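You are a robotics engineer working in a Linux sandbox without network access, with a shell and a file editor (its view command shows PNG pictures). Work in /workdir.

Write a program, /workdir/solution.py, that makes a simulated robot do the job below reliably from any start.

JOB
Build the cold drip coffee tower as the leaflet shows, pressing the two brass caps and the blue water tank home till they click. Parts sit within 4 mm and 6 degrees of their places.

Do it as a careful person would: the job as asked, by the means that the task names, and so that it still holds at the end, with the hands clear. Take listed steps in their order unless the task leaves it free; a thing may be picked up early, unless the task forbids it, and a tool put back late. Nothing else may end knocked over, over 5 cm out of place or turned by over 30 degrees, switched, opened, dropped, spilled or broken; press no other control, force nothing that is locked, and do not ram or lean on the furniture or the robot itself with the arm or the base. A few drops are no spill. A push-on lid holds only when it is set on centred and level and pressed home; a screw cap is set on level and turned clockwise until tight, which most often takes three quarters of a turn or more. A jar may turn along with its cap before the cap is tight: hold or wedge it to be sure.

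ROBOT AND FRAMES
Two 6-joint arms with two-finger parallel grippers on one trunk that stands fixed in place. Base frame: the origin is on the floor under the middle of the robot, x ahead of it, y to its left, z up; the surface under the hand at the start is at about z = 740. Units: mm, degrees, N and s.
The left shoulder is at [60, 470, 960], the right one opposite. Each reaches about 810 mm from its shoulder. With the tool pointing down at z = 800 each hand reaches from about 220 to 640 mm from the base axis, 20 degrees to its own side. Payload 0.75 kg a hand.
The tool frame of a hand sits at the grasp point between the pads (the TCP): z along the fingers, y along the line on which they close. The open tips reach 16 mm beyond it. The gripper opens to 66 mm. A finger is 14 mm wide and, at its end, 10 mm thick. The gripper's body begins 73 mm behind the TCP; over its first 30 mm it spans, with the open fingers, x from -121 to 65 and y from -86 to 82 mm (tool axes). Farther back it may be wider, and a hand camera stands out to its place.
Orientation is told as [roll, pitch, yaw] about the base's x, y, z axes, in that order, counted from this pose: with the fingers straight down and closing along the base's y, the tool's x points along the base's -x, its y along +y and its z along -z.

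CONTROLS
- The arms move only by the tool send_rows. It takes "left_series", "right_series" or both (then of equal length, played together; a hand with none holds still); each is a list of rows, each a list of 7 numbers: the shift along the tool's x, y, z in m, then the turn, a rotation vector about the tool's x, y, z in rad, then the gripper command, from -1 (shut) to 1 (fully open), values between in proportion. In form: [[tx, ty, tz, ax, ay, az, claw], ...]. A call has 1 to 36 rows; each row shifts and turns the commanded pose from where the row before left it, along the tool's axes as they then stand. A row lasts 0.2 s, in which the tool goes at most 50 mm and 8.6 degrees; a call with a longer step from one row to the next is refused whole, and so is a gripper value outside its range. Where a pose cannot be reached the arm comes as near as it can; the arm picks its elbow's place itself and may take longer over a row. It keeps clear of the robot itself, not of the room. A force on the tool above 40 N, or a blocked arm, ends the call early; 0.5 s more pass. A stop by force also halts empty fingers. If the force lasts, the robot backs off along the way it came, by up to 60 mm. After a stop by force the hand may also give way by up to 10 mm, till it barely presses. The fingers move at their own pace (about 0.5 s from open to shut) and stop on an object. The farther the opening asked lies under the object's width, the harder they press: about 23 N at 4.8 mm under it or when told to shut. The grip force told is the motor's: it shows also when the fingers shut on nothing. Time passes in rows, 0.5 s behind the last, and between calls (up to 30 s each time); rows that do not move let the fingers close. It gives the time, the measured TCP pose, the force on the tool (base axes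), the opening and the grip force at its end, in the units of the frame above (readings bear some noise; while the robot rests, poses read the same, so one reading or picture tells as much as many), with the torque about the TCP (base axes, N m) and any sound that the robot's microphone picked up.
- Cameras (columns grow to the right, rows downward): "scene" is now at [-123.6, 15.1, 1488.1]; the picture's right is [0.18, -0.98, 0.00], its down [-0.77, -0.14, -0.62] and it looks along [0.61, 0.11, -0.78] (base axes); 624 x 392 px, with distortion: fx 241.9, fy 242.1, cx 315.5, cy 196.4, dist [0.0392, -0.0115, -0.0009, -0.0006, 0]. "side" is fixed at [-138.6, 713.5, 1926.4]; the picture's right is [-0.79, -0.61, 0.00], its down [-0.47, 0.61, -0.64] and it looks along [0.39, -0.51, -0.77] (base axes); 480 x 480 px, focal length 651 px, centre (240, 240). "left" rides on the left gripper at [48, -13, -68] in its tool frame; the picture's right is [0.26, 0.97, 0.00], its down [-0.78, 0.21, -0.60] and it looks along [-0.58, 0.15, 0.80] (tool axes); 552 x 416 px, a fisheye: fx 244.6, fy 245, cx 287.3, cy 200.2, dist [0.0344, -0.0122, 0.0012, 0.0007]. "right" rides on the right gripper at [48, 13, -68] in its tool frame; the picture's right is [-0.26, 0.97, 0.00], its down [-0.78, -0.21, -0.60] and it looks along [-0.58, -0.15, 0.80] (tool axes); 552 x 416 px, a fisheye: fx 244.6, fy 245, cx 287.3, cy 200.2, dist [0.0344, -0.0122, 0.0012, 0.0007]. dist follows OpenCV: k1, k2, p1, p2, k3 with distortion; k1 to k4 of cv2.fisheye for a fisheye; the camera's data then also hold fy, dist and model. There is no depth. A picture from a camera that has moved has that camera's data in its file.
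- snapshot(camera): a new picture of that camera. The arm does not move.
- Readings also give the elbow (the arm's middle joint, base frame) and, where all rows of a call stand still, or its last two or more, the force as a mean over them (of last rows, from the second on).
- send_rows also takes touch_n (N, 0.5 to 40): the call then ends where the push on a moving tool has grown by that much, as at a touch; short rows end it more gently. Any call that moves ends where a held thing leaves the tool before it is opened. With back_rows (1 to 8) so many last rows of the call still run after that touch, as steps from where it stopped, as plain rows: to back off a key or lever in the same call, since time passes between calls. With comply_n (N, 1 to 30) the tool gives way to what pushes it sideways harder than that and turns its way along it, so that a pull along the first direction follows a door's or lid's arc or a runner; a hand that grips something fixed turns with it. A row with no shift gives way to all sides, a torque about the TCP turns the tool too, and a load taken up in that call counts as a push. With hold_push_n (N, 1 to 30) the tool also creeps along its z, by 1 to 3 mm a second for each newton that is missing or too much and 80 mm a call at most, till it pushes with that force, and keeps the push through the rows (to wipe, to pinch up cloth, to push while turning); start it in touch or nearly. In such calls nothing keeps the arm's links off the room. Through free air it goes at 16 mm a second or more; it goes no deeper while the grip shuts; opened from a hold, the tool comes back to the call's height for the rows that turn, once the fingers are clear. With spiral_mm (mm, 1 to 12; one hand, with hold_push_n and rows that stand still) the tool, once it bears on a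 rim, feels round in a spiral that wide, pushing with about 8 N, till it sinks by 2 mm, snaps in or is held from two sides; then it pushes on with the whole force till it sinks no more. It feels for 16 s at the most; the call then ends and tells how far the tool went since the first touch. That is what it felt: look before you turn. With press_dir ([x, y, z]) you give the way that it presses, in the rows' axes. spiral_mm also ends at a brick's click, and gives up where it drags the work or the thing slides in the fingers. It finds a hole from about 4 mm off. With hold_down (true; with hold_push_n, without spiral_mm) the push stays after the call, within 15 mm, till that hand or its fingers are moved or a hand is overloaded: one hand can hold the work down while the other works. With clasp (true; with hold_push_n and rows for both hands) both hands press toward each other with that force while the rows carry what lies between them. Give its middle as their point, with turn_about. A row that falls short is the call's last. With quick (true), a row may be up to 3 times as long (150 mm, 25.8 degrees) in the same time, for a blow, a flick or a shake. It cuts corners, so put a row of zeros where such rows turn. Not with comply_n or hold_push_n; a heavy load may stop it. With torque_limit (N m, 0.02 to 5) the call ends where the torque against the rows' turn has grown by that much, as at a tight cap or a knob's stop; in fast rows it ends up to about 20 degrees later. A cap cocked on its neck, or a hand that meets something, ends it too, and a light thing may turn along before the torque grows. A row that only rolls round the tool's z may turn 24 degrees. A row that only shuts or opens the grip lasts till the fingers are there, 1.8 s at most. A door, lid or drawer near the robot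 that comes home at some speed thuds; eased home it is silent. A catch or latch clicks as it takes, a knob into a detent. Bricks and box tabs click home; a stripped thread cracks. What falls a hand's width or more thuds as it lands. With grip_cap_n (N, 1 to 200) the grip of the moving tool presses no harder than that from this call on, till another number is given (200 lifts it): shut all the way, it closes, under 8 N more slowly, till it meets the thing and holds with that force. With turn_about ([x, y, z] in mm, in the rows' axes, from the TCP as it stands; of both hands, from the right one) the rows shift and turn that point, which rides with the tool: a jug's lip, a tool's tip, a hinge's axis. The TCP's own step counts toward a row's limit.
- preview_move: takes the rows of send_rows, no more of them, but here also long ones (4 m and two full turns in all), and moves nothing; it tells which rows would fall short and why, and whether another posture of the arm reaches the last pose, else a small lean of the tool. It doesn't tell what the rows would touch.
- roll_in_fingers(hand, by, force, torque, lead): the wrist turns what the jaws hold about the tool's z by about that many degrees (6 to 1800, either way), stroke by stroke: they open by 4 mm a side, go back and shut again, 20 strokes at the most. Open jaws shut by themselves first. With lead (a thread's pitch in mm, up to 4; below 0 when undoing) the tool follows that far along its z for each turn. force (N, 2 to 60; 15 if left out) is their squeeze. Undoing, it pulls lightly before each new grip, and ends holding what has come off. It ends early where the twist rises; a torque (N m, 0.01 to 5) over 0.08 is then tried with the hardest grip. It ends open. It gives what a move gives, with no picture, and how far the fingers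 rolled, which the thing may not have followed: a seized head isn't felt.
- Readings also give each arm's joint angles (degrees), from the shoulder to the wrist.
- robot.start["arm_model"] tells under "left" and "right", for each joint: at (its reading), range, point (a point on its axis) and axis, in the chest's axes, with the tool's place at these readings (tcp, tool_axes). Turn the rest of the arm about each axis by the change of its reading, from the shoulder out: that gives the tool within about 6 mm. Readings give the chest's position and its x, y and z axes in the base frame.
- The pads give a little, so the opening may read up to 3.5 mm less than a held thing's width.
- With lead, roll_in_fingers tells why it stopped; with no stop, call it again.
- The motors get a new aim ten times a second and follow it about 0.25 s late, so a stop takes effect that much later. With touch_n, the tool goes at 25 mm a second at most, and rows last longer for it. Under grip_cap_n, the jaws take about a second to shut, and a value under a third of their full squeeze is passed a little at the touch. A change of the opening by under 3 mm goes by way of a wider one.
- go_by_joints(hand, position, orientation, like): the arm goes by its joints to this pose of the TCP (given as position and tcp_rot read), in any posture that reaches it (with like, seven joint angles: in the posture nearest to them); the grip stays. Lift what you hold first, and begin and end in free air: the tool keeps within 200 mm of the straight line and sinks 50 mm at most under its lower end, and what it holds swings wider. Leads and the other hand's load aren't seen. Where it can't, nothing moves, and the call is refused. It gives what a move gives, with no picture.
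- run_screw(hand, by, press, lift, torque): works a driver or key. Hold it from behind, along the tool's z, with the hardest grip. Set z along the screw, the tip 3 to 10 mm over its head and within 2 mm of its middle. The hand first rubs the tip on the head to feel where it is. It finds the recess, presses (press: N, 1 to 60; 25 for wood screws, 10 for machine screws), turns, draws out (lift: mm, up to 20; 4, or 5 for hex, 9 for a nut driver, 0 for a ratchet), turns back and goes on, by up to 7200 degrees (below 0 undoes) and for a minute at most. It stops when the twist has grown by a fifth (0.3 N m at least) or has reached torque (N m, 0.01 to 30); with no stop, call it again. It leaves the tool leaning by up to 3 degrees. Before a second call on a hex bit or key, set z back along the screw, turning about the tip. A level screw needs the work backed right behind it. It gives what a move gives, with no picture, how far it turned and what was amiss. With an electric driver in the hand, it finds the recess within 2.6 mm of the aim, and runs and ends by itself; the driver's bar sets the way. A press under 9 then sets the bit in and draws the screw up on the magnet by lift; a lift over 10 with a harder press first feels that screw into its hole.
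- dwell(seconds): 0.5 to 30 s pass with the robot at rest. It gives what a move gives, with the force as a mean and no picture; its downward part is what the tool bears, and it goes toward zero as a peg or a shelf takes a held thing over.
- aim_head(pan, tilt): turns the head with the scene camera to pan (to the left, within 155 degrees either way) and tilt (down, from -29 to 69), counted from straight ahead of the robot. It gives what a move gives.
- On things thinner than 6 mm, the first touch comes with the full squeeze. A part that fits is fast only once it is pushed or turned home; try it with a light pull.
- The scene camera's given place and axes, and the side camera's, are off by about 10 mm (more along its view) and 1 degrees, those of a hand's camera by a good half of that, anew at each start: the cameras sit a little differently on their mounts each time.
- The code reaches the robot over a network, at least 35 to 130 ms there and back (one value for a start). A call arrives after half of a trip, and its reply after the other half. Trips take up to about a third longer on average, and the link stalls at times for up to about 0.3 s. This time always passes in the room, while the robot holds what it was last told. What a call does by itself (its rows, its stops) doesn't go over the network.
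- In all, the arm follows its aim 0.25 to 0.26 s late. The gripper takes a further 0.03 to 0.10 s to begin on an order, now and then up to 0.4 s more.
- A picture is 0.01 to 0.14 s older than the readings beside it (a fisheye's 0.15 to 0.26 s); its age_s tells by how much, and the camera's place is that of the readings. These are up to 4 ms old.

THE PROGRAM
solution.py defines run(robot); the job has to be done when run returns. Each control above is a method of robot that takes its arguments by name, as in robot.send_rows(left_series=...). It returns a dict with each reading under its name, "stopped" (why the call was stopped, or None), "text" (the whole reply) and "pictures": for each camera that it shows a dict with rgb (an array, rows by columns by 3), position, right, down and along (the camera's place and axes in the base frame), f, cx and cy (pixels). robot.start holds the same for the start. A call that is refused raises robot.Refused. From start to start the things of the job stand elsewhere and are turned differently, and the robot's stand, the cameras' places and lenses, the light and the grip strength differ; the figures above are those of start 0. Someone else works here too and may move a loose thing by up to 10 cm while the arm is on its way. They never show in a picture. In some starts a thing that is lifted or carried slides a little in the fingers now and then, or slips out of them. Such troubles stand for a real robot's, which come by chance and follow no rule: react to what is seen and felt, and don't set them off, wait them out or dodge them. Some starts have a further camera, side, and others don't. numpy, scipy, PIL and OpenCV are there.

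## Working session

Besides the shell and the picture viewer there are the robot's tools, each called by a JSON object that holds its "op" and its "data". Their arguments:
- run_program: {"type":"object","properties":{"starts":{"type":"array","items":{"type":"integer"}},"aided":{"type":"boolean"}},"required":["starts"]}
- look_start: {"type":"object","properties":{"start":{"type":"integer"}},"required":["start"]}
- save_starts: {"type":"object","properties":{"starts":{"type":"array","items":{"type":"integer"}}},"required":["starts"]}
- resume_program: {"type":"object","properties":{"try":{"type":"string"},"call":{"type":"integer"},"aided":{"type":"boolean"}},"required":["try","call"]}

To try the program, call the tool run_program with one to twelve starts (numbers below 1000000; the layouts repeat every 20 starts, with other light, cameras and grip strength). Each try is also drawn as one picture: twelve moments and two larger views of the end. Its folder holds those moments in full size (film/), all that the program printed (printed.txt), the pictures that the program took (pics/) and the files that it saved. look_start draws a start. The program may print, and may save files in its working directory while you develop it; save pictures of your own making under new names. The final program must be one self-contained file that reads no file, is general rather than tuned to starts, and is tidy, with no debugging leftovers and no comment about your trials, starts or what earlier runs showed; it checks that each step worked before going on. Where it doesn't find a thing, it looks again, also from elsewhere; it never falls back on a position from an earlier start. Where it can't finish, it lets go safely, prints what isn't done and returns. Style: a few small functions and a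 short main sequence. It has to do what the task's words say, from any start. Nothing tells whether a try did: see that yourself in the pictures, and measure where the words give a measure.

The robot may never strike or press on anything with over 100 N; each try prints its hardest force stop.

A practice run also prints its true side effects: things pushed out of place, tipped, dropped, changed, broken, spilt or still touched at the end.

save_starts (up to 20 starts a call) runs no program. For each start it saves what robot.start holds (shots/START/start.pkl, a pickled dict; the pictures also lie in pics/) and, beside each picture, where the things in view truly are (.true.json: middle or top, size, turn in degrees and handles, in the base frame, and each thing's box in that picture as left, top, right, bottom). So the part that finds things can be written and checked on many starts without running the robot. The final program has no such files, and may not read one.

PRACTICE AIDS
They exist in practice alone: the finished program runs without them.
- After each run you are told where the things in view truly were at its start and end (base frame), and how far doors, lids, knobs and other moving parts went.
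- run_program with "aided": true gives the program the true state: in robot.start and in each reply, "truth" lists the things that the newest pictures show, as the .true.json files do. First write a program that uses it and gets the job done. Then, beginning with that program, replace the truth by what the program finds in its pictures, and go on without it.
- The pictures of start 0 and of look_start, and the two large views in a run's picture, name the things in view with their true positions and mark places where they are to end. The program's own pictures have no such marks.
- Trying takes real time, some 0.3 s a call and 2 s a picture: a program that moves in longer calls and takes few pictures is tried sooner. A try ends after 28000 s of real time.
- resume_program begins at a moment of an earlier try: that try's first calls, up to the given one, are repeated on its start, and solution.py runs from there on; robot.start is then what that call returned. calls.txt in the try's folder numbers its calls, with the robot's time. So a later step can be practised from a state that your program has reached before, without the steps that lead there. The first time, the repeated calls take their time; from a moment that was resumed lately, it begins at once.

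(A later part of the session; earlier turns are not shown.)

```bash
cd /workdir; cat src/50_job.py
```

```text
# ---------------------------------------------------------------- building the tower

# The leaflet's order: the part, its foot's height above the table, what it rests on, and how far along the base.
STEPS = [(BEAKER, 20, BASE, 0), (DARK_POST, 20, BASE, 72), (DARK_POST, 20, BASE, -72), (DARK_SHELF, 112, DARK_POST, 0),
         (FUNNEL, 103, DARK_SHELF, 0), (FILTER, 126, FUNNEL, 0), (DISH, 156, FUNNEL, 0),
         (PALE_POST, 121, DARK_POST, 72), (PALE_POST, 121, DARK_POST, -72), (PALE_SHELF, 201, PALE_POST, 0),
         (CAP, 210, PALE_POST, 72), (CAP, 210, PALE_POST, -72), (NOZZLE, 191, PALE_SHELF, 0), (TANK, 215, NOZZLE, 0),
         (LID, 280, TANK, 0)]


class Site:
    """A part's place in the tower, on one support or across two, as they are now believed to stand."""

    def __init__(self, bench, kind, height, under, along):
        self.height, self.along, self.drop = height, along, 21 if kind is FILTER else 0
        self.supports = [thing for thing in bench.things if thing.kind is under and thing.placed
                         and along * (inverse(bench.base.pose()) @ thing.pose())[0, 3] > -100]

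    def points(self):
        return np.array([apply(thing.pose(), [0 if thing.kind.round else self.along, 0, TABLE + self.height - thing.pose()[2, 3]])
                         for thing in self.supports])

    def pose(self):
        points = self.points()
        return shift(*np.mean(points, 0)) @ turn(2, np.arctan2(*(points[-1] - points[0])[1::-1]))


def around(bench, thing):
    """What the hand must keep clear of while it handles a thing; it may reach into the funnel with the filter."""
    funnels = [other for other in bench.things if other.kind is FUNNEL and other.placed and thing.kind is FILTER]
    return bench.obstacles(thing, *funnels)


def has_hold(arm, kind):
    return arm.grip == 0 and abs(arm.opening + 1 - kind.width) < 3.5


def come_over(bench, thing, carry):
    """Lines the open hand up above a thing, and returns the pose for gripping it."""
    arm, planned = carry.arm, thing.pose() @ carry.grip
    for _ in range(5):
        thing.waver(1)
        thing.lost = not bench.look(arm, thing).good
        grasp = thing.pose() @ carry.grip
        if thing.lost or norm((grasp - planned)[:3, 3]) > 12:
            raise Trouble("it is not where it was")
        miss = untwist(inverse(arm.hand.pose()) @ raised(thing.kind, grasp))
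        if abs(miss[1]) < 1 and norm(miss[:3]) < 2.5 and norm(miss[3:]) < 1.2 * DEG:
            break
        arm.poise(raised(thing.kind, grasp), grasp)
    return grasp


def grip(bench, thing, carry):
    arm, kind = carry.arm, thing.kind
    bench.park(bench.other(arm))
    arm.grip, grasp = room_for(kind), thing.pose() @ carry.grip
    bench.travel(arm, raised(kind, grasp), grasp)
    for leeway in (4, 4.5, 5):
        path = arm.line(come_over(bench, thing, carry), 6)
        arm.follow(path)
        arm.learn(path[-1])
        bench.look(arm, thing)
        grasp = thing.pose() @ carry.grip
        if norm((grasp - arm.hand.pose())[:3, 3]) < leeway:
            break
        arm.lift(kind)
        arm.poise(raised(kind, grasp), grasp)
    else:
        raise Trouble("the hand did not come down on it")
    arm.set_grip(0)
    if not has_hold(arm, kind):
        raise Trouble("the fingers did not get hold of it")
    thing.grasp(arm)


def take(bench, thing, carry):
    grip(bench, thing, carry)
    carry.arm.lift(thing.kind)
    bench.look(carry.arm, thing)


def press_home(arm, heard):
    """Presses a little harder each time, till a new click or till the thing must be home."""
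    for _ in range(9):
        if arm.link.clicked(heard) or arm.force[2] > 22 or norm(arm.force) > 30:
            return
        arm.send(arm.lean_on(-2.5 * UP))


def best_spin(bench, thing, place):
    """The turn about its own axis with which a held thing is best left at a place."""
    costs, turns = carry_costs(bench.holder(thing), thing.kind, place, inverse(thing.local)[None], around(bench, thing), least=1)
    if not np.isfinite(costs[0]):
        raise Trouble("the hand has no room there")
    return turns[0]


class Setting:
    """Sets a held thing into a site or on a spot, lets go of it and checks that it sits there."""

    def __init__(self, bench, thing, goal):
        self.bench, self.thing, self.kind, self.goal = bench, thing, thing.kind, goal
        self.arm = bench.holder(thing)
        self.watcher, self.snaps = bench.other(self.arm), self.kind in (CAP, TANK) and goal.supports
        self.spin, self.aside, self.lead, self.heard = np.eye(4), np.eye(4), 0, len(bench.link.sounds)
        self.spin = best_spin(bench, thing, self.place())
        self.pivot = shift(*self.arm.shoulder) @ turn(2, self.arm.solve(self.place() @ inverse(thing.local))[0])
        self.lever, _, level = (inverse(self.pivot) @ self.place())[:3, 3]
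        self.swings = abs(level) < 35  # level with the shoulder, that joint alone moves the thing straight up and down

    def place(self):
        """Where the thing is aimed at. A shelf whose posts stand too near or too far apart favours its leading end."""
        spare = norm(np.diff(self.goal.points(), axis=0)) - 144 if self.lead else 0
        return shift(0, 0, self.goal.drop) @ self.goal.pose() @ self.spin @ self.aside @ shift(self.lead * spare / 2, 0, 0)

    def rise(self, height):
        """The move that takes the thing from its place to a height on its way in."""
        plumb = self.kind.entry / 2 if self.swings else height
        return self.pivot @ turn(1, (plumb - height) / self.lever) @ inverse(self.pivot) @ shift(0, 0, plumb)

    def hand(self, height):
        return self.rise(height) @ self.place() @ inverse(self.thing.local)

    def off(self):
        """The thing's height above its place, and how it lies off its way in."""
        height = (self.thing.pose() - self.place())[2, 3]
        return shift(0, 0, height) @ inverse(self.rise(height) @ self.place()) @ self.thing.pose()

    def glance(self, slack=0.4):
        if not has_hold(self.arm, self.kind):
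            raise Trouble("it has slipped out")
        self.thing.waver(slack)
        self.bench.look(self.arm, self.thing)

    def sight(self, doubt=0):
        """Looks with both cameras. With some doubt of the holder's, the other one counts for more."""
        self.glance()
        self.thing.waver(doubt)
        self.bench.look(self.watcher, self.thing)

    def change_view(self, doubt=0):
        """Takes the other hand's camera round to look across the last line of sight."""
        poses = [shift(0, 0, height) @ self.place() for height in (0, self.kind.entry + 10)]
        busy = [(PALM, self.hand(0)), (PALM, raised(self.kind, self.hand(0)))]
        with suppress(Trouble):
            self.bench.watch(self.watcher, self.thing, poses, 130, [self.eye], busy)
        self.eye = self.watcher.camera.pose()[:3, 3]
        self.sight(doubt)

    def unsettle(self):
        """Allows for a touch that has moved the supports and the hand."""
        self.arm.hand.loosen(spread(0.7, 0.1))
        for support in self.goal.supports:
            if support is not self.bench.base:
                support.shake(0.4, 0.1)

    def holes(self):
        return np.outer([1, -1], [0 if self.kind.round else 72, 0, 0])

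    def ends(self):
        """How far the thing's two ends are from their places."""
        return apply(self.off(), self.holes()) - self.holes()

    def misfit(self):
        """By how much the thing would miss the mouth of its place, if it went straight down."""
        return norm(self.ends()[:, :2], axis=1).max() + max(lean_of(self.off()) / DEG - 1, 0)

    def clicked(self):
        return self.bench.link.clicked(self.heard)

    def line_up(self):
        hover = self.kind.entry + (9 if self.swings else 5)
        for _ in range(4):
            for _ in range(3):
                if self.misfit() < (1.8 if self.swings else 0.7) and abs(self.off()[2, 3] - hover) < 4:
                    break
                self.arm.poise(self.hand(hover), shift(0, 0, -hover) @ self.hand(hover))
                if self.swings:
                    self.arm.ease()
            if self.swings:
                self.refine()
            self.sight()
            if self.misfit() < (0.6 if self.lead else 0.9):
                return

    def refine(self):
        for _ in range(6):
            if norm(self.ends()[:, :2], axis=1).max() < (0.45 if self.lead else 0.6):
                return
            self.arm.nudge(apply(self.thing.pose(), self.holes()), -self.ends() @ self.place()[:3, :3].T)

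    def lower(self, height):
        fall = self.off()[2, 3] - height
        if self.swings:
            self.arm.swing(fall / self.lever)
        else:
            self.arm.follow(self.arm.line(shift(0, 0, -fall) @ self.arm.hand.pose(), 2.5))

    def enter(self, deeper):
        """Tries the thing gently in the mouth of its place."""
        self.lower(max(self.kind.entry - 8, 5 if self.snaps else -2) - deeper)
        self.glance()
        return self.ends()[:, 2].max() < self.kind.entry - 3

    def seat(self):
        self.lower(-3)
        if self.snaps:
            press_home(self.arm, self.heard)
        self.glance(1.5 if self.lead else 0.8)
        return self.ends()[:, 2].max() < (4 if self.goal.supports else 8) or self.clicked()

    def work_in(self):
        """Where only one end of a shelf has passed its post's ledge, eases the other, lines it up and lowers it again."""
        for _ in range(2):
            if not self.lead or self.ends()[:, 2].min() > 5:
                return False
            self.lead = np.sign(self.ends()[:, 2] @ [1, -1])
            self.lower(self.off()[2, 3] + 4)
            self.arm.relax()
            self.unsettle()
            self.sight()
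            self.refine()
            if self.seat():
                return True
        return False

    def insert(self):
        """Lines the thing up and lowers it. Where it catches on a rim, lifts it out and tries a little to one side."""
        for attempt in range(12):
            aside = 0.3 * np.sqrt(max(attempt - 1, 0)) * np.exp(2.4j * attempt)
            self.aside = shift(aside.real, aside.imag, 0)
            self.lead = 0.7 * (-1) ** attempt if self.kind is PALE_SHELF and self.goal.supports else 0
            self.line_up()
            if self.enter(min(attempt, 3) * 0.7) and (self.seat() or self.work_in()):
                return
            self.lower(self.kind.entry + 15)
            self.unsettle()
            self.change_view(doubt=3)
        raise Trouble("it does not go in")

    def let_go(self):
        bench, arm, thing = self.bench, self.arm, self.thing
        arm.relax()
        arm.set_grip(self.kind.width + 5 if self.kind is FILTER else room_for(self.kind))
        seated = shift(0, 0, -self.goal.drop - self.off()[2, 3]) @ thing.pose()
        thing.rest(bench.base if self.goal.supports else None, seated, 1.5, 0.9)
        arm.lift(self.kind)

    def check(self):
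        bench, thing = self.bench, self.thing
        near = bench.look(self.arm, thing)
        far = bench.look(self.watcher, thing if near.support < 0.65 else None)
        thing.lost = not (self.clicked() or near.good or far.good)
        if thing.lost:
            raise Trouble("it did not stay there")
        if self.goal.supports:
            askew = self.misfit() > 7 or lean_of(thing.pose()) > (2 if self.kind is LID else 4) * DEG
            if not self.clicked() and (askew or abs(self.off()[2, 3] + self.goal.drop) > 3 + 0.3 * self.kind.entry):
                raise Trouble("it does not sit right")
            thing.rest(bench.base, self.goal.pose() @ self.spin, 0.7, 0.2)
            thing.placed = True

    def run(self):
        self.unsettle()
        self.bench.travel(self.arm, self.hand(self.kind.entry + 25), self.hand(0))
        self.thing.waver(1)
        self.eye = self.arm.camera.pose()[:3, 3]
        for _ in range(1 if self.kind.round or not self.goal.supports else 2):
            self.change_view()
        self.insert()
        self.let_go()
        self.check()


def lay_down(bench, thing, pose):
    """Leaves a held thing on the table in any attitude."""
    arm, kind = bench.holder(thing), thing.kind
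    pose = pose @ best_spin(bench, thing, pose)
    bench.travel(arm, raised(kind, pose @ inverse(thing.local)), pose @ inverse(thing.local))
    bench.look(arm, thing)
    arm.follow(arm.line(pose @ inverse(thing.local), 3))
    arm.relax()
    arm.set_grip(room_for(kind))
    thing.lay(pose)
    arm.lift(kind)
    thing.lost = not bench.look(arm, thing).good


def put_aside(bench, thing):
    """Stands a held thing on a free spot, or else lays it back as it was."""
    for drop, spot in product((0, 5), free_spots(bench.arms, thing.kind, bench.table, bench.obstacles(thing))):
        try:
            setting = Setting(bench, thing, Spot(spot.place, drop))
        except Trouble:
            continue
        return setting.run()
    lay_down(bench, thing, shift(0, 0, 2) @ thing.origin)


def recover(bench, thing, arm):
    """After a mishap: gets the hand clear and empty."""
    for _ in range(4):
        try:
            if not (thing.parent is arm.hand and has_hold(arm, thing.kind)):
                arm.set_grip(max(room_for(thing.kind), arm.grip))
                if thing.parent is arm.hand:
                    thing.put(None, shift(*thing.pose()[:2, 3], TABLE))
                    thing.lost = True
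            with suppress(Trouble):
                arm.lift(thing.kind)
            if thing.parent is arm.hand:
                bench.look(arm, thing)
                bench.park(bench.other(arm))
                put_aside(bench, thing)
            return
        except Trouble as mishap:
            print(f"{thing.kind.name}: {mishap}")
    raise Trouble(f"the {thing.kind.name} could not be put down")


def bring(bench, things, plan):
    """Carries one of some like things as plan(thing) says, starting over after each mishap. Returns the thing."""
    for _ in range(7):
        for thing in things:
            if thing.lost:
                bench.search(thing)
        thing, carry = min(((thing, plan(thing)) for thing in things), key=lambda pair: pair[1].cost)
        if not carry.arm:
            uncover(bench, thing)
            continue
        try:
            take(bench, thing, carry)
            if lean_of(carry.goal.pose()) > 45 * DEG:
                lay_down(bench, thing, carry.goal.pose())
            else:
                Setting(bench, thing, carry.goal).run()
            return thing
        except Trouble as mishap:
            print(f"{thing.kind.name}: {mishap}")
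            recover(bench, thing, carry.arm)
    raise Trouble(f"the {things[0].kind.name} could not be brought to its place")


def fit_part(bench, kind, site):
    def plan(thing):
        direct = plan_carry(bench.arms, kind, thing.pose(), site, around(bench, thing))
        if direct.cost < 14:
            return direct
        relay = plan_relay(bench.arms, kind, thing.pose(), site, bench.table, around(bench, thing))
        relay.cost += 10
        return cheapest([direct, relay])

    things = [thing for thing in bench.things if thing.kind is kind and not thing.placed]
    for _ in range(4):
        things = [bring(bench, things, plan)]
        if things[0].placed:
            return
    raise Trouble(f"the {kind.name} could not be brought to its place")


def press_again(bench, thing):
    """Grips a part where it sits in the tower, and presses it home."""
    pose = thing.pose()
    carry = plan_carry(bench.arms, thing.kind, pose, Spot(pose), around(bench, thing))
    if not carry.arm:
        raise Trouble("it is out of reach")
    try:
        grip(bench, thing, carry)
        press_home(carry.arm, len(bench.link.sounds))
    finally:
        carry.arm.relax()
        carry.arm.set_grip(room_for(thing.kind))
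        thing.rest(bench.base, pose, 0.7, 0.2)
        carry.arm.lift(thing.kind)


def count_clicks(bench):
    """Where a click is missing, or a part was heard to pop off, presses all that must click once more."""
    things, sounds = [thing for thing in bench.things if thing.placed and thing.kind in (CAP, TANK)], bench.link.sounds
    if sounds.count("snap") - sounds.count("pop") >= len(things):
        return
    for thing in things:
        try:
            press_again(bench, thing)
        except Trouble as mishap:
            print(f"A {thing.kind.name} may not be home: {mishap}.")
    sounds[:] = ["snap"] * len(things)


def grip_cost(bench, thing, obstacles):
    holds, costs = grips(thing.kind, apply(thing.pose(), [0, 0, thing.kind.pinch])[2] - TABLE)
    return min((costs + carry_costs(arm, thing.kind, thing.pose(), holds, obstacles)[0]).min() for arm in bench.arms)


def foreseen(bench, thing):
    """The obstacles, with the tower as it will stand by the time a thing is needed."""
    needed = max(k for k, step in enumerate(STEPS) if step[0] is thing.kind)
    tower = [(kind.shape, bench.base.pose() @ shift(along, 0, height)) for kind, height, _, along in STEPS[:needed]]
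    return bench.obstacles(thing) + tower


def move_aside(bench, thing):
    def plan(thing):
        return cheapest(plan_carry(bench.arms, thing.kind, thing.pose(), spot, bench.obstacles(thing))
                        for spot in free_spots(bench.arms, thing.kind, bench.table, foreseen(bench, thing)))

    bring(bench, [thing], plan)


def uncover(bench, thing):
    """Moves aside the loose part that keeps the hands from a thing. If there is none, the thing must be sought anew."""
    near = [other for other in bench.loose_parts() if other is not thing and norm((other.pose() - thing.pose())[:3, 3]) < 200]
    costs = [grip_cost(bench, thing, bench.obstacles(thing, other)) + grip_cost(bench, other, bench.obstacles(other))
             for other in near]
    if np.isfinite(costs).any() and grip_cost(bench, thing, bench.obstacles(thing)) > min(costs):
        move_aside(bench, near[np.argmin(costs)])
    else:
        thing.lost = True


def make_room(bench):
    """Moves aside each part that the tower will have put out of the hands' reach by the time it is needed."""
    for thing in bench.loose_parts():
        if thing.kind not in (BEAKER, DARK_POST, DARK_SHELF):
            now, then = (grip_cost(bench, thing, obstacles) for obstacles in (bench.obstacles(thing), foreseen(bench, thing)))
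            if then > max(now + 4, 12):
                move_aside(bench, thing)


def leave(bench):
    """Puts down whatever is still held, and takes both hands clear."""
    for arm in bench.arms:
        for thing in bench.held(arm):
            with suppress(Trouble):
                recover(bench, thing, arm)
    for arm in bench.arms * 2:
        with suppress(Trouble):
            bench.park(arm)


def run(robot):
    bench, steps = Bench(robot), list(STEPS)
    try:
        bench.survey()
        make_room(bench)
        while steps:
            fit_part(bench, steps[0][0], Site(bench, *steps[0]))
            steps.pop(0)
            count_clicks(bench)
    except (Trouble, ArithmeticError, ValueError) as trouble:
        print(f"Not done: {', '.join(step[0].name for step in steps)} ({trouble}).")
    leave(bench)
```

```bash
cd /workdir; cp -r src src_051; cat src/40_bench.py
```

```text
# ---------------------------------------------------------------- the robot and what it knows

# Poses of the left hand that show its half of the table (x, y, z, tilt and turn in degrees); the right hand mirrors them.
LOOKOUTS = np.array([(430, 60, 970, 0, -45), (300, 130, 970, -15, -35), (320, 130, 950, 45, -60), (450, 250, 970, -10, -25),
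                     (540, 90, 970, 25, -35), (560, 300, 980, 15, -15), (480, 440, 970, 5, 0), (320, 400, 970, -15, -10)])


class Thing(Node):
    def __init__(self, belief, kind):
        super().__init__(belief)
        self.kind, self.placed, self.lost, self.origin = kind, False, False, None

    def lay(self, pose):
        """Takes the thing to lie loose at about this pose."""
        self.put(None, pose)
        self.waver(2.5)
        self.lost = False

    @property
    def in_hand(self):
        return self.parent is not None and not isinstance(self.parent, Thing)

    def may_be_at(self, pose, points):
        """Whether to believe a fit of so many points. Only a held thing can sink; one in the tower must be well in view."""
        before, after = apply(np.array([self.pose(), pose]), self.kind.corners)[..., 2].min(1)
        return self.in_hand or (after > before - 8 and (self.parent is None or points >= 130))

    def leeway(self, mm):
        """The root of a covariance for the ways the thing can move: between the fingertips, in the tower or on the table."""
        pose, spin = self.pose(), 0 if self.kind.round else 0.4
        if self.in_hand:
            about, moves = self.parent.pose() @ shift(2, 0, 16 - self.kind.depth), spread((1, 0.25, 1), (0.3, 1.2, 0.3))
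        elif self.parent or lean_of(pose) > 3 * DEG or pose[2, 3] > TABLE + 18:
            about, moves = pose @ shift(*self.kind.middle), spread(1, (1.2, 1.2, spin))
        else:
            about, moves = shift(*pose[:3, 3]), spread((1, 1, 0.1), (0.05, 0.05, spin))
        return adjoint(inverse(pose) @ about) * moves * mm

    def waver(self, mm):
        self.belief.fade(self.slot, 1, self.leeway(mm))

    def grasp(self, arm):
        """The fingers have shut on the thing, which centres it between them."""
        self.origin = self.pose()
        self.put(arm.hand, self.origin)
        self.local = shift(0, -apply(self.local, [0, 0, self.kind.pinch])[1], 0) @ self.local
        self.waver(1.5)

    def rest(self, parent, pose, mm, degrees):
        """Takes the thing to stand within about so far of a pose, in the tower or (with no parent) on the table."""
        self.put(parent, pose)
        self.shake(mm, degrees)

    def shake(self, mm, degrees):
        self.loosen(spread((mm, mm, 0.5 * mm), (degrees, degrees, 0 if self.kind.round else 0.4 * mm)))


class Bench:
    def __init__(self, robot):
        self.link, self.belief, self.things, self.base = Link(robot), Belief(), [], None
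        self.arms = self.link.arms = [Arm(self.link, name, self.belief) for name in ("left", "right")]
        self.table = SPOTS[0, 0, :2], SPOTS[-1, -1, :2]
        for arm in self.arms:
            self.learn_mounting(arm)

    def learn_mounting(self, arm):
        """Learns how the camera sits on the hand, by the best of several fits of the fingers in its picture."""
        shape, given, root = fingers(arm.opening), inverse(arm.camera.local), adjoint(arm.camera.local) * MOUNTING
        guesses = [given @ twist(root @ draw) for draw in RANDOM.normal(size=(10, 6))]
        fits = [track(arm.picture, shape, given, root @ root.T, [], guess, 20) for guess in guesses]
        self.measure(arm, arm.hand, shape, [], guess=arm.camera.pose() @ max(fits, key=lambda fit: fit.support).pose, reach=2)

    def other(self, arm):
        return self.arms[arm is self.arms[0]]

    def held(self, arm):
        return [thing for thing in self.things if thing.parent is arm.hand]

    def holder(self, thing):
        return next(arm for arm in self.arms if thing.parent is arm.hand)

    def loose_parts(self):
        return [thing for thing in self.things if thing.kind not in FIXTURES and not thing.placed]

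    def obstacles(self, *without):
        return [(thing.kind.shape, thing.pose()) for thing in self.things if thing not in without and not thing.lost]

    def screens(self, thing):
        """The things that may hide a thing."""
        return self.obstacles(thing, *(other for other in self.things if other.kind.clear))

    def measure(self, arm, node, shape, screens, leeway=None, guess=None, reach=15):
        """Seeks a shape in the arm's last picture, where it is expected or else within a leeway, and corrects the belief."""
        pose, back = node.pose(), inverse(arm.camera.pose())
        slopes = adjoint(inverse(pose)) @ (node.slopes() - arm.camera.slopes())
        cov, screens = slopes @ self.belief.cov @ slopes.T, [(screen, back @ place) for screen, place in screens]
        fit = track(arm.picture, shape, back @ pose, cov, screens, None if guess is None else back @ guess, reach)
        if leeway is not None and fit.support < 0.8:
            wide = track(arm.picture, shape, back @ pose, cov + leeway @ leeway.T, screens, reach=50)
            better = wide.support > max(fit.support + 0.1, 0.48) and wide.evidence > 1.2 * fit.evidence + 5
            if better and node.may_be_at(arm.camera.pose() @ wide.pose, wide.count):
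                self.belief.fade(node.slot, 1, leeway)
                fit = wide
        if fit.good:
            self.belief.fuse(slopes, fit.information, fit.pull)
        return fit

    def look(self, arm, focus=None):
        """Takes a picture and measures all things near the camera. Returns the fit of the focus, which may have moved."""
        arm.picture, fits, others = self.link.picture(arm.name), {}, arm.jaws() + self.other(arm).body()
        for thing in sorted(self.things, key=lambda thing: thing is focus):
            to = (inverse(arm.camera.pose()) @ thing.pose())[:3, 3]
            if norm(to) < 450 and to[2] > 0 and not thing.lost and thing.kind not in FIXTURES:
                leeway = thing.leeway(8) if thing is focus and thing.parent is not self.other(arm).hand else None
                fits[thing] = self.measure(arm, thing, thing.kind.shape, others + self.screens(thing), leeway)
        return fits.get(focus, Fit())

    def travel(self, arm, pose, onward=None):
        if not arm.anchored:
            arm.anchor()
        held = self.held(arm)
        load = np.vstack([np.zeros((0, 3))] + [apply(t.local, hull.skin(10)) for t in held for hull in t.kind.shape.hulls])
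        path = plan_route(arm, pose, load, self.obstacles(*held) + self.other(arm).body(), 17 if onward is None else -3)
        arm.follow(path)
        if onward is not None:
            arm.anchor()
            arm.poise(pose, onward)

    def park(self, arm):
        home = shift(*arm.shoulder) @ shift(260, 0, 90) @ TOOL_DOWN
        if norm((home - arm.hand.pose())[:3, 3]) > 40:
            self.travel(arm, home)

    def watch(self, arm, thing, poses, span, eyes, busy=()):
        """Brings the arm's camera to where it would see the thing at some poses, clear of the busy shapes."""
        points = np.vstack([apply(pose, hull.skin(20)) for pose in poses for hull in thing.kind.shape.hulls])
        arm.grip, obstacles = OPEN, self.obstacles() + self.other(arm).body() + list(busy)
        self.travel(arm, plan_view(arm, points, span, obstacles, self.other(arm).body() + self.screens(thing), eyes))

    def tour(self, arm, scatter):
        """Takes the arm round those of its lookouts that it can get to, and yields after a look from each."""
        side, arm.grip = 1 if arm.name == "left" else -1, OPEN
        self.park(self.other(arm))
        for x, y, z, tilt, yaw in LOOKOUTS + scatter * RANDOM.uniform(-1, 1, LOOKOUTS.shape) * [40, 40, 0, 10, 25]:
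            with suppress(Trouble):
                self.travel(arm, shift(x, side * y, z) @ turn(2, side * yaw * DEG) @ turn(1, -tilt * DEG) @ TOOL_DOWN)
                self.look(arm)
                yield

    def view(self, arm):
        return View(arm.picture, arm.camera.pose(), arm.jaws() + self.other(arm).body() + self.obstacles())

    def calibrate(self, arm):
        """Finds the tower's base with an arm whose errors are not yet known."""
        base = self.base
        base.lost = True
        for scatter in (0, 1, 1):
            for _ in self.tour(arm, scatter):
                view = View(arm.picture, arm.camera.pose(), arm.jaws())
                rough = view.back @ find(BASE, [view], self.table, [])[0]
                jaws = [(shape, view.back @ pose) for shape, pose in arm.jaws()]
                fit = track(arm.picture, BASE.shape, rough, np.diag(spread(10, 4) ** 2), jaws, reach=20)
                if fit.support < 0.7 or fit.count < 200:
                    continue
                pose = arm.camera.pose() @ fit.pose
                if arm is self.arms[0]:
                    base.put(None, shift(*pose[:2, 3], TABLE) @ turn(2, yaw_of(pose)))
                    base.loosen(spread((30, 30, 0.2), (0.05, 0.05, 8)))
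                guess = max(pose @ spins(BASE), key=lambda pose: pose[:3, 0] @ base.pose()[:3, 0])
                base.lost = not self.measure(arm, base, BASE.shape, arm.jaws(), guess=guess, reach=3).good
                if not base.lost:
                    return
        raise Trouble("the base is nowhere to be seen")

    def list_things(self, views):
        """Finds each thing in the views. Returns those that need a closer look."""
        doubtful = []
        for kind in PARTS:
            pose, edges = find(kind, views, self.table, self.obstacles())
            thing = Thing(self.belief, kind)
            thing.lay(pose)
            self.things.append(thing)
            thing.lost = edges < kind.faint
            if kind not in FIXTURES and (edges < 1.3 * kind.faint or lean_of(pose) > 0):
                doubtful.append(thing)
            for view in views if not thing.lost else ():
                view.cover(kind.shape, pose)
        return doubtful

    def set_on_holders(self):
        """Raises each post or shelf that seems to stand inside the rack or the rails."""
        holders = self.obstacles(*(thing for thing in self.things if thing.kind not in (RACK, RAILS)))
        for thing in self.loose_parts():
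            pose = thing.pose()
            if lean_of(pose) == 0 and gaps(apply(pose, thing.kind.shape.hulls[0].skin(5))[None], holders) < -3:
                thing.local[2, 3] = TABLE + max(thing.kind.lifts)

    def survey(self):
        """Calibrates both arms on the base, finds all the other things, and goes round once more to measure them."""
        self.base, shots = Thing(self.belief, BASE), []
        self.base.placed, self.things = True, [self.base]
        for arm in self.arms:
            self.calibrate(arm)
            shots += [(self.view(arm), self.base.pose()) for _ in self.tour(arm, 0)]
        for view, base in shots:
            view.back = view.back @ base @ inverse(self.base.pose())
        views = [view for view, _ in shots]
        self.table = table_top(views)
        doubtful = self.list_things(views)
        self.set_on_holders()
        for thing in self.loose_parts():
            thing.waver(4)
        for arm in reversed(self.arms):
            list(self.tour(arm, 0))
        for thing in doubtful:
            pose, lost = thing.pose(), thing.lost
            try:
                self.search(thing)
            except Trouble:
                thing.lay(pose)
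                thing.lost = lost

    def close_views(self, thing, span):
        """Views, from several sides, of where a thing is thought to be."""
        views, eyes = [], []
        near, far = sorted(self.arms, key=lambda arm: norm(arm.shoulder - thing.pose()[:3, 3]))
        for arm in (near, near, far):
            with suppress(Trouble):
                self.park(self.other(arm))
                self.watch(arm, thing, [thing.pose()], span, eyes)
                self.look(arm)
                views.append(self.view(arm))
                eyes.append(arm.camera.pose()[:3, 3])
        return views

    def search(self, thing):
        """Finds a thing anew: near where it was, else all over the table, and makes sure of it from close by."""
        kind, thing.lost, views, toured = thing.kind, True, [], False
        for _ in range(5):
            before = apply(thing.pose(), kind.middle)
            views = views[-19:] + self.close_views(thing, 250)
            pose, edges = find(kind, views, self.table, self.obstacles())
            if edges < kind.faint:
                views += [self.view(arm) for arm in self.arms for _ in self.tour(arm, toured)]
                toured, (pose, edges) = True, find(kind, views, self.table, self.obstacles())
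            elif norm(apply(pose, kind.middle) - before) < 50:
                return thing.lay(pose)
            thing.put(None, pose)
        raise Trouble(f"the {kind.name} is nowhere to be seen")
```

```bash
cd /workdir; cat src/25_find.py; cat src/15_kinds.py
```

```text
# ---------------------------------------------------------------- finding things

SPOTS = np.float32(np.stack(np.meshgrid(np.arange(200, 800, 4), np.arange(-640, 600, 4), TABLE, indexing="ij"), -1)[:, :, 0])


class View:
    """A picture from a known place: its colours told against the table's, and which pixels are not yet spoken for."""

    def __init__(self, picture, camera, screens):
        self.picture, self.back = picture, inverse(camera)
        self.free = np.uint8(picture.shows(np.tensordot([1j, 1], np.indices(picture.rgb.shape[:2]), 1)))
        for shape, pose in screens:
            self.cover(shape, pose)
        red, green, blue = cv2.split(np.log(cv2.GaussianBlur(np.float32(picture.rgb), (0, 0), 0.7) + 6))
        tints = np.dstack([red - green, blue - green, green])
        pixels, free = self.project(SPOTS)
        seen = pick(tints, pixels)[free] if free.any() else tints.reshape(-1, 3)
        tints -= np.median(seen[np.argsort(norm((seen - np.median(seen, 0)) * [5, 5, 1], axis=1))[:len(seen) // 2 + 1]], 0)
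        self.tints = [np.float16(tint) for tint in cv2.split(tints)]
        tinted = np.clip(norm(tints * [8, 8, 2], axis=-1) - 0.5, 0, 0.5)
        self.busy = np.float32(np.maximum(norm(picture.grain(), axis=-1) / 127, tinted))

    def cover(self, shape, pose):
        for hull in shape.hulls:
            points = apply(self.back @ pose, hull.skin(20))
            points = points[points[:, 2] > 0.2 * norm(points, axis=1)]
            if len(points):
                outline = cv2.convexHull(np.int32(pairs(self.picture.project(points)).round()))
                cv2.fillConvexPoly(self.free, outline, 0)
                cv2.polylines(self.free, [outline], True, 0, 4)

    def project(self, points):
        """Pixels for points in the base frame, and whether they are free and near enough to tell."""
        points = apply(np.float32(self.back), points)
        pixels = self.picture.project(points)
        return pixels, (pick(self.free, pixels) > 0) & (norm(points, axis=-1) < 480)


def hue(kind, view):
    """For each pixel, from 0 to 1: whether its tints are the kind's."""
    unlike = sum(((np.float32(tint) - usual) / leeway) ** 2 for tint, usual, leeway in zip(view.tints, *kind.tint))
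    return 1 / (1 + unlike / 6) ** 2


def from_above(views, images, height):
    """The mean of what some images, one for each view, show at every spot."""
    total, count = 0, 0.3
    for view, image in zip(views, images):
        pixels, free = view.project(SPOTS + np.float32(UP * height))
        total, count = total + free * pick(image, pixels), count + free
    return np.float32(total / count)


def table_top(views):
    """The least and the greatest x and y of the table."""
    bare = from_above(views, [np.uint8(cv2.blur(view.busy, (9, 9)) < 0.12) for view in views], 0) > 0.5
    bare = SPOTS[cv2.morphologyEx(np.uint8(bare), cv2.MORPH_OPEN, np.ones((13, 13))) > 0][:, :2]
    return bare.min(0) - 8, bare.max(0) + 8


def within(table, places, margin=0):
    return ((places[..., :2] > table[0] + margin) & (places[..., :2] < table[1] - margin)).all(-1)


def chances(kind, views):
    """For each spot, how much the views show of the kind's colour there, and how little of bare table."""
    height = max(kind.lifts) + 8
    colour = from_above(views, [view.hue for view in views], height)
    clutter = from_above(views, [cv2.blur(view.busy * view.free, (17, 17)) for view in views], height)
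    return cv2.blur(colour, (5, 5)) * clutter ** 2 + 1e-12


@cache
def sketches(kind):
    """Points inside a kind; and points on its outline, with their directions, from every side in steps of 15 degrees."""
    inside = np.vstack([hull.middle + 0.8 * (hull.skin(kind.size / 8) - hull.middle) for hull in kind.shape.hulls])
    outlines = np.zeros((24, 12, 2, 48, 3), np.float32)
    for i, j in np.ndindex(24, 12):
        eye = kind.middle + (200 + kind.size) * (turn(2, i * 15 * DEG) @ turn(1, (j + 0.5) * 15 * DEG))[:3, 2]
        lines = np.array(kind.shape.outline(eye, kind.size / 30))
        behind = hidden(lines[0], eye, kind.shape, -0.2)
        lines = lines[:, behind == behind.all()]
        outlines[i, j] = lines[:, np.linspace(0, lines.shape[1] - 1, 48).astype(int)]
    return np.float32(inside[RANDOM.choice(len(inside), 24)]), outlines


def likeness(kind, poses, views, blur):
    """How well the views bear out a kind at each pose: by its edges, and by its colour."""
    inside, outlines = sketches(kind)
    total, weight = np.zeros((2, len(poses))), np.full((2, len(poses)), 0.3)
    for view in views:
        picture, local = view.picture, np.float32(view.back @ poses)
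        middles = apply(local, kind.middle)
        near = np.flatnonzero((norm(middles, axis=1) < 450 + kind.size / 2) & (middles[:, 2] > 0.4 * norm(middles, axis=1)))
        if not len(near):
            continue
        local, trust = local[near], np.minimum((200 + kind.size / 2) / norm(middles[near], axis=1), 1) ** 2
        x, y, z = -np.einsum("nji,nj->in", local[:, :3, :3], middles[near])
        bearing, dip = np.arctan2(y, x) / DEG, np.arctan2(np.hypot(x, y), z) / DEG
        lines = outlines[np.int32(bearing / 15 + 24.5) % 24, np.int32(dip / 15.001)]
        edge, normals = picture.lines(apply(local, lines[:, 0]), apply(local * np.float32([1, 1, 1, 0]), lines[:, 1]))
        face = picture.project(apply(local, inside))
        for k, (pixels, values) in enumerate([(edge, picture.support(edge, normals, blur)), (face, pick(view.hue, face))]):
            free = pick(view.free, pixels)
            total[k, near] += trust * (values * free).mean(1)
            weight[k, near] += trust * free.mean(1)
    return total / weight


def rest_tilts(kind):
    """The tilts at which a round kind can lie once it has toppled."""
    hull = ConvexHull(kind.corners[:, ::2])
    wide = norm(np.diff(hull.points[hull.simplices], axis=1)[:, 0], axis=1) > 7
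    tilts = np.unique(np.abs(np.arctan2(hull.equations[wide, 0], -hull.equations[wide, 1])).round(2))
    return tilts[tilts > 0]


def laid(kind, guesses):
    """Poses for rows of: x and y of the middle, height of the lowest point above the table, turn and tilt."""
    x, y, lift, yaw, tilt = guesses.T
    poses = turn(2, yaw) @ turn(1, tilt) @ shift(*-kind.middle)
    return shift(x, y, TABLE + lift - (poses[:, 2, :3] @ kind.corners.T + poses[:, 2, 3:]).min(1)) @ poses


def sift(kind, tilts, views, table, obstacles, count):
    """Tries a kind at many likely spots on the table, clear of the obstacles, and refines the best."""
    def merit(guesses, blur):
        poses = laid(kind, guesses)
        edges, colour = likeness(kind, poses, views, blur)
        overlap = np.maximum(-gaps(apply(poses, sketches(kind)[0]), obstacles) - blur, 0)
        return (1 + 0.4 * blur) * edges + 0.7 * np.tanh(2.5 * colour) - 0.2 * overlap + within(table, guesses)

    def best_around(places, scatter, blur):
        guesses = np.c_[places[:, :2] + RANDOM.normal(0, scatter, (count, 2)), RANDOM.choice(kind.lifts, count),
                        RANDOM.uniform(0, 2 * np.pi, count), RANDOM.choice(tilts, count)]
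        guesses = guesses[np.argsort(-merit(guesses, blur + kind.size // 80))]
        cells = np.c_[guesses[:, :2] // 25, guesses[:, 4], guesses[:, 3] // 0.8 * (any(tilts) or not kind.round)]
        return guesses[np.sort(np.unique(cells, axis=0, return_index=True)[1])]

    odds = np.float64(chances(kind, views)[within(table, SPOTS)])
    guesses = best_around(RANDOM.choice(SPOTS[within(table, SPOTS)], count, p=odds / odds.sum()), 2, 3)
    places = guesses[np.sort(np.unique(guesses[:, :2] // 25, axis=0, return_index=True)[1])]
    guesses = np.vstack([places[:15], best_around(places[(RANDOM.geometric(0.15, count) - 1) % len(places)], 7, 2)])
    for share, stride, blur in ((100, 4, 2), (60, 3, 2), (36, 2.5, 1), (24, 2, 1), (16, 1.5, 1), (10, 1, 0), (5, 0.5, 0)):
        guesses, angle = guesses[:share * count // 8000], min(2 / kind.size, 0.05)
        steps = RANDOM.normal(size=(len(guesses), 600 // share + 25, 5)) * [1, 1, 0, angle, angle * any(tilts)]
        steps[:, 0] = 0
        trials = guesses[:, None] + steps * stride * (1 + kind.size / 300)
        merits = merit(trials.reshape(-1, 5), blur).reshape(len(guesses), -1)
        guesses = trials[np.arange(len(guesses)), merits.argmax(1)][np.argsort(-merits.max(1))]
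    return laid(kind, guesses[:1])[0]


def filling(kind, pose, views):
    """How many more pixels within the kind's outline have its colour than not."""
    total = 0
    for view in views:
        free = view.free.copy()
        view.cover(kind.shape, pose)
        total, view.free = total + ((free - view.free) * (view.hue - 0.25)).sum(), free
    return total


def right_end_up(kind, pose, views):
    """A thing on its side looks much the same end for end: picks the way round that its colour fills better."""
    _, low, _, high = kind.barrel
    return max(pose, pose @ shift(0, 0, low + high) @ turn(1, np.pi), key=lambda pose: filling(kind, pose, views))


def find(kind, views, table, obstacles):
    """The likeliest pose of a kind, and how well the views bear it out. It takes more to believe that it has toppled."""
    for view in views:
        view.hue = hue(kind, view)
    poses = [sift(kind, [0.0], views, table, obstacles, 3000 if kind.round else 8000)]
    if kind.round and likeness(kind, poses[0][None], views, 0)[0, 0] < 0.55:
        poses.append(sift(kind, rest_tilts(kind), views, table, obstacles, 8000))
    edges, colour = likeness(kind, np.array(poses), views, 0)
    odds = np.interp([lean_of(pose) / DEG for pose in poses], [0, 10, 30, 110, 140], [1, 0.5, 0.93, 0.93, 0.8])
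    scores = edges * np.tanh(4 * colour) * odds
    pose = poses[scores.argmax()]
    return right_end_up(kind, pose, views) if abs(pose[2, 2]) < 0.25 else pose, scores.max()
# ---------------------------------------------------------------- the things on the table

@lru_cache(8)
def fingers(opening):
    """Both fingers, in the tool's axes."""
    shape = Shape()
    for side in (1, -1):
        tip, waist, knuckle, root = (
            [(x, side * (opening / 2 + y), z) for x, y in ((far, inner), (near, inner), (near, outer), (far, outer))]
            for far, near, inner, outer, z in ((-3, 7, 0, 1.6, 16), (-14, 13.4, 3.15, 15.9, -16),
                                               (-20, 24, 4.5, 23, -33), (-33, 24, 6, 30, -72)))
        edges = ((tip[0], tip[1]), *list(zip(tip, waist))[:3])
        shape += Shape((Hull(tip + waist), Hull(waist + knuckle + root)), edges)
    return shape


PALM = (block((-25, 25), (-86, 86), (-107, -73)) + block((25, 66), (-35, 35), (-102, -66))
        + block((-125, -25), (-30, 30), (-140, -95)) + lathe((38, -235), (38, -107)))
TUBE = lathe((38, 0), (38, 330))


def hand_skin():
    """Points on the hand, and by how much of the opening each moves along y."""
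    finger = [[(x, y, z) for x in xs for y in ys] for xs, ys, z in (
        ((-6, 8), (0, 8), 16), ((-14, 14), (2, 16), -16), ((-20, 24), (4, 23), -33), ((-33, 24), (6, 30), -72))]
    finger = np.vstack([Hull(low + high).skin(step) for low, high, step in zip(finger, finger[1:], (6, 9, 11))])
    body = np.vstack([hull.skin(14) for hull in PALM.hulls])
    return np.vstack([finger, finger * [1, -1, 1], body]), np.repeat([0.5, -0.5, 0], [len(finger), len(finger), len(body)])


HAND_SKIN, HAND_SPREAD = hand_skin()
FOREARM_SKIN = apply(turn(1, np.pi / 2), TUBE.hulls[0].skin(20))


@dataclass(eq=False)
class Kind:
    """A kind of thing: how it looks, and how it is handled."""
    name: str
    shape: Shape
    tint: tuple             # logs of red to green, blue to green and green, against the table's; and their spread
    width: float = 0        # between the fingers
    pinch: float = 0        # height of the grip
    depth: float = 8        # how far the fingertips pass that height
    entry: float = 0        # how deep it goes into its place
    tilt: float = 70        # the most between the hand and the thing's axis, in degrees
    lifts: tuple = (0,)     # heights above the table at which it may be found
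    round: bool = True
    clear: bool = False

    def __post_init__(self):
        self.corners = self.shape.corners
        self.height, self.size = self.corners[:, 2].max(), int(np.ptp(self.corners, axis=0).max())
        self.middle = (self.corners.min(0) + self.corners.max(0)) / 2
        self.barrel = max(self.shape.walls, key=lambda wall: wall[1] + wall[3])[1:] if self.round else None
        self.faint = 0.22 if self.clear else 0.32  # the least edge support for taking it as found


def shelf(hole):
    return slab(180, 56, 0, 9) + rings((5.5, 9), x=72) + rings((5.5, 9), x=-72) + rings((hole, 9))


def marks(radius, *heights):
    return rings(*((radius + 0.1, z + side) for z in heights for side in (-0.6, 0.6)))


DARK = ((0.28, -0.18, -0.8), (0.06, 0.08, 0.22))
PALE = ((0.14, -0.28, 0.0), (0.04, 0.06, 0.17))
BRASS = ((0.23, -0.72, -0.18), (0.06, 0.17, 0.35))
WHITE = ((0.0, -0.01, 0.38), (0.03, 0.03, 0.13))
STEEL = ((0.0, 0.02, 0.0), (0.03, 0.03, 0.5))
GLASS = ((-0.01, 0.01, 0.06), (0.03, 0.03, 0.15))
AMBER = ((0.17, -0.16, -0.1), (0.06, 0.08, 0.15))
BLUE = ((-0.14, 0.11, 0.0), (0.05, 0.04, 0.15))
PRINT = ((0.03, -0.04, 0.15), (0.06, 0.08, 0.35))

PIN = ((4.4, 20), (4.4, 37.7))
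BASE = Kind("base", slab(200, 110, 4, 8.5) + slab(194.6, 104.6, 8.5, 20) + lathe(*PIN, x=72) + lathe(*PIN, x=-72)
            + lathe((34, 20), (34, 26.6)) + rings((30.1, 26.6)), DARK, lifts=(4,), round=False)
BEAKER = Kind("beaker", lathe((28, 0), (28, 70)) + rings((25.7, 70)) + marks(28, 25, 45, 65.1), GLASS, 56, 52, 10, 7, clear=True)
DARK_POST = Kind("dark post", lathe((10.4, 0), (10.4, 92), (4.6, 92), (4.6, 117), (3.3, 119)), DARK,
                 21, 70, 12, 18, 85, (0, 12))
PALE_POST = Kind("pale post", lathe((10.4, 0), (10.4, 80), (4.6, 80), (4.6, 89), (3.45, 89), (3.45, 98.5), (2.1, 100)), PALE,
                 21, 60, 12, 18, 85, (0, 12))
DARK_SHELF = Kind("dark shelf", shelf(18.5), DARK, 56, 4.5, 7, 27, lifts=(0, 14), round=False)
PALE_SHELF = Kind("pale shelf", shelf(10.5), PALE, 56, 4.5, 7, 20, lifts=(0, 14), round=False)
FUNNEL = Kind("funnel", lathe((15.8, 0), (17.7, 2.6), (17.7, 18), (26, 18), (26, 60)) + rings((22.6, 60)), AMBER,
              52, 45, 10, 18, clear=True)
FILTER = Kind("filter", lathe((21.5, 0), (21.5, 2.5), (2.9, 2.5), (2.9, 15), (5.9, 15), (5.9, 26.4), (4.8, 28)), STEEL,
              12, 23, 5.5, 16, 30)
DISH = Kind("dish", lathe((20.7, 0), (21.8, 2), (21.8, 7), (27.5, 7), (27.5, 17)), WHITE, 55, 13, 6, 7)
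CAP = Kind("cap", lathe((11, 0), (11, 12), (9.6, 16.3), (4.8, 20)), BRASS, 22, 10.5, 5, 11)
NOZZLE = Kind("nozzle", lathe((1.8, 0), (1.8, 8.5), (9.4, 8.5), (9.4, 18.5), (17.6, 18.5), (17.6, 34)) + rings((11.2, 34)), BRASS,
              36, 28, 6, 10)
TANK = Kind("tank", lathe((9, 0), (9, 11.5), (24.5, 11.5), (29, 19), (29, 72)) + rings((26.4, 72)) + marks(29, 36.2, 56.2), BLUE,
            58, 50, 10, 12, 88, clear=True)
LID = Kind("lid", lathe((22.7, 0), (22.7, 7.8), (29, 7.8), (29, 12.8), (8.4, 12.8), (8.4, 24.2), (7.2, 26)), DARK, 17.5, 21, 5, 8)
EASEL = prism([(-214, 0, 0), (214, 0, 0), (214, 143, 260), (-214, 143, 260)],
              [(-214, 160, 0), (214, 160, 0), (214, 150, 260), (-214, 150, 260)])
LEAFLET = Kind("leaflet", Shape(EASEL.hulls, EASEL.edges[:4]), PRINT, round=False)
STAND = Kind("stand", slab(171, 60, 0, 22.5), WHITE, round=False)
RACK = Kind("rack", slab(230, 50, 0, 12), WHITE, round=False)
RAILS = Kind("rails", block((-52, -38), (-86, 86), (0, 14)) + block((38, 52), (-86, 86), (0, 14)) + slab(76, 14, 0, 9),
             ((0.19, -0.27, -0.3), (0.05, 0.07, 0.25)), round=False)

FIXTURES = [LEAFLET, STAND, RACK, RAILS]
PARTS = [LEAFLET, DARK_SHELF, PALE_SHELF, RAILS, STAND, DARK_POST, DARK_POST, PALE_POST, PALE_POST, RACK,
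         DISH, LID, NOZZLE, CAP, CAP, FUNNEL, TANK, FILTER, BEAKER]
```

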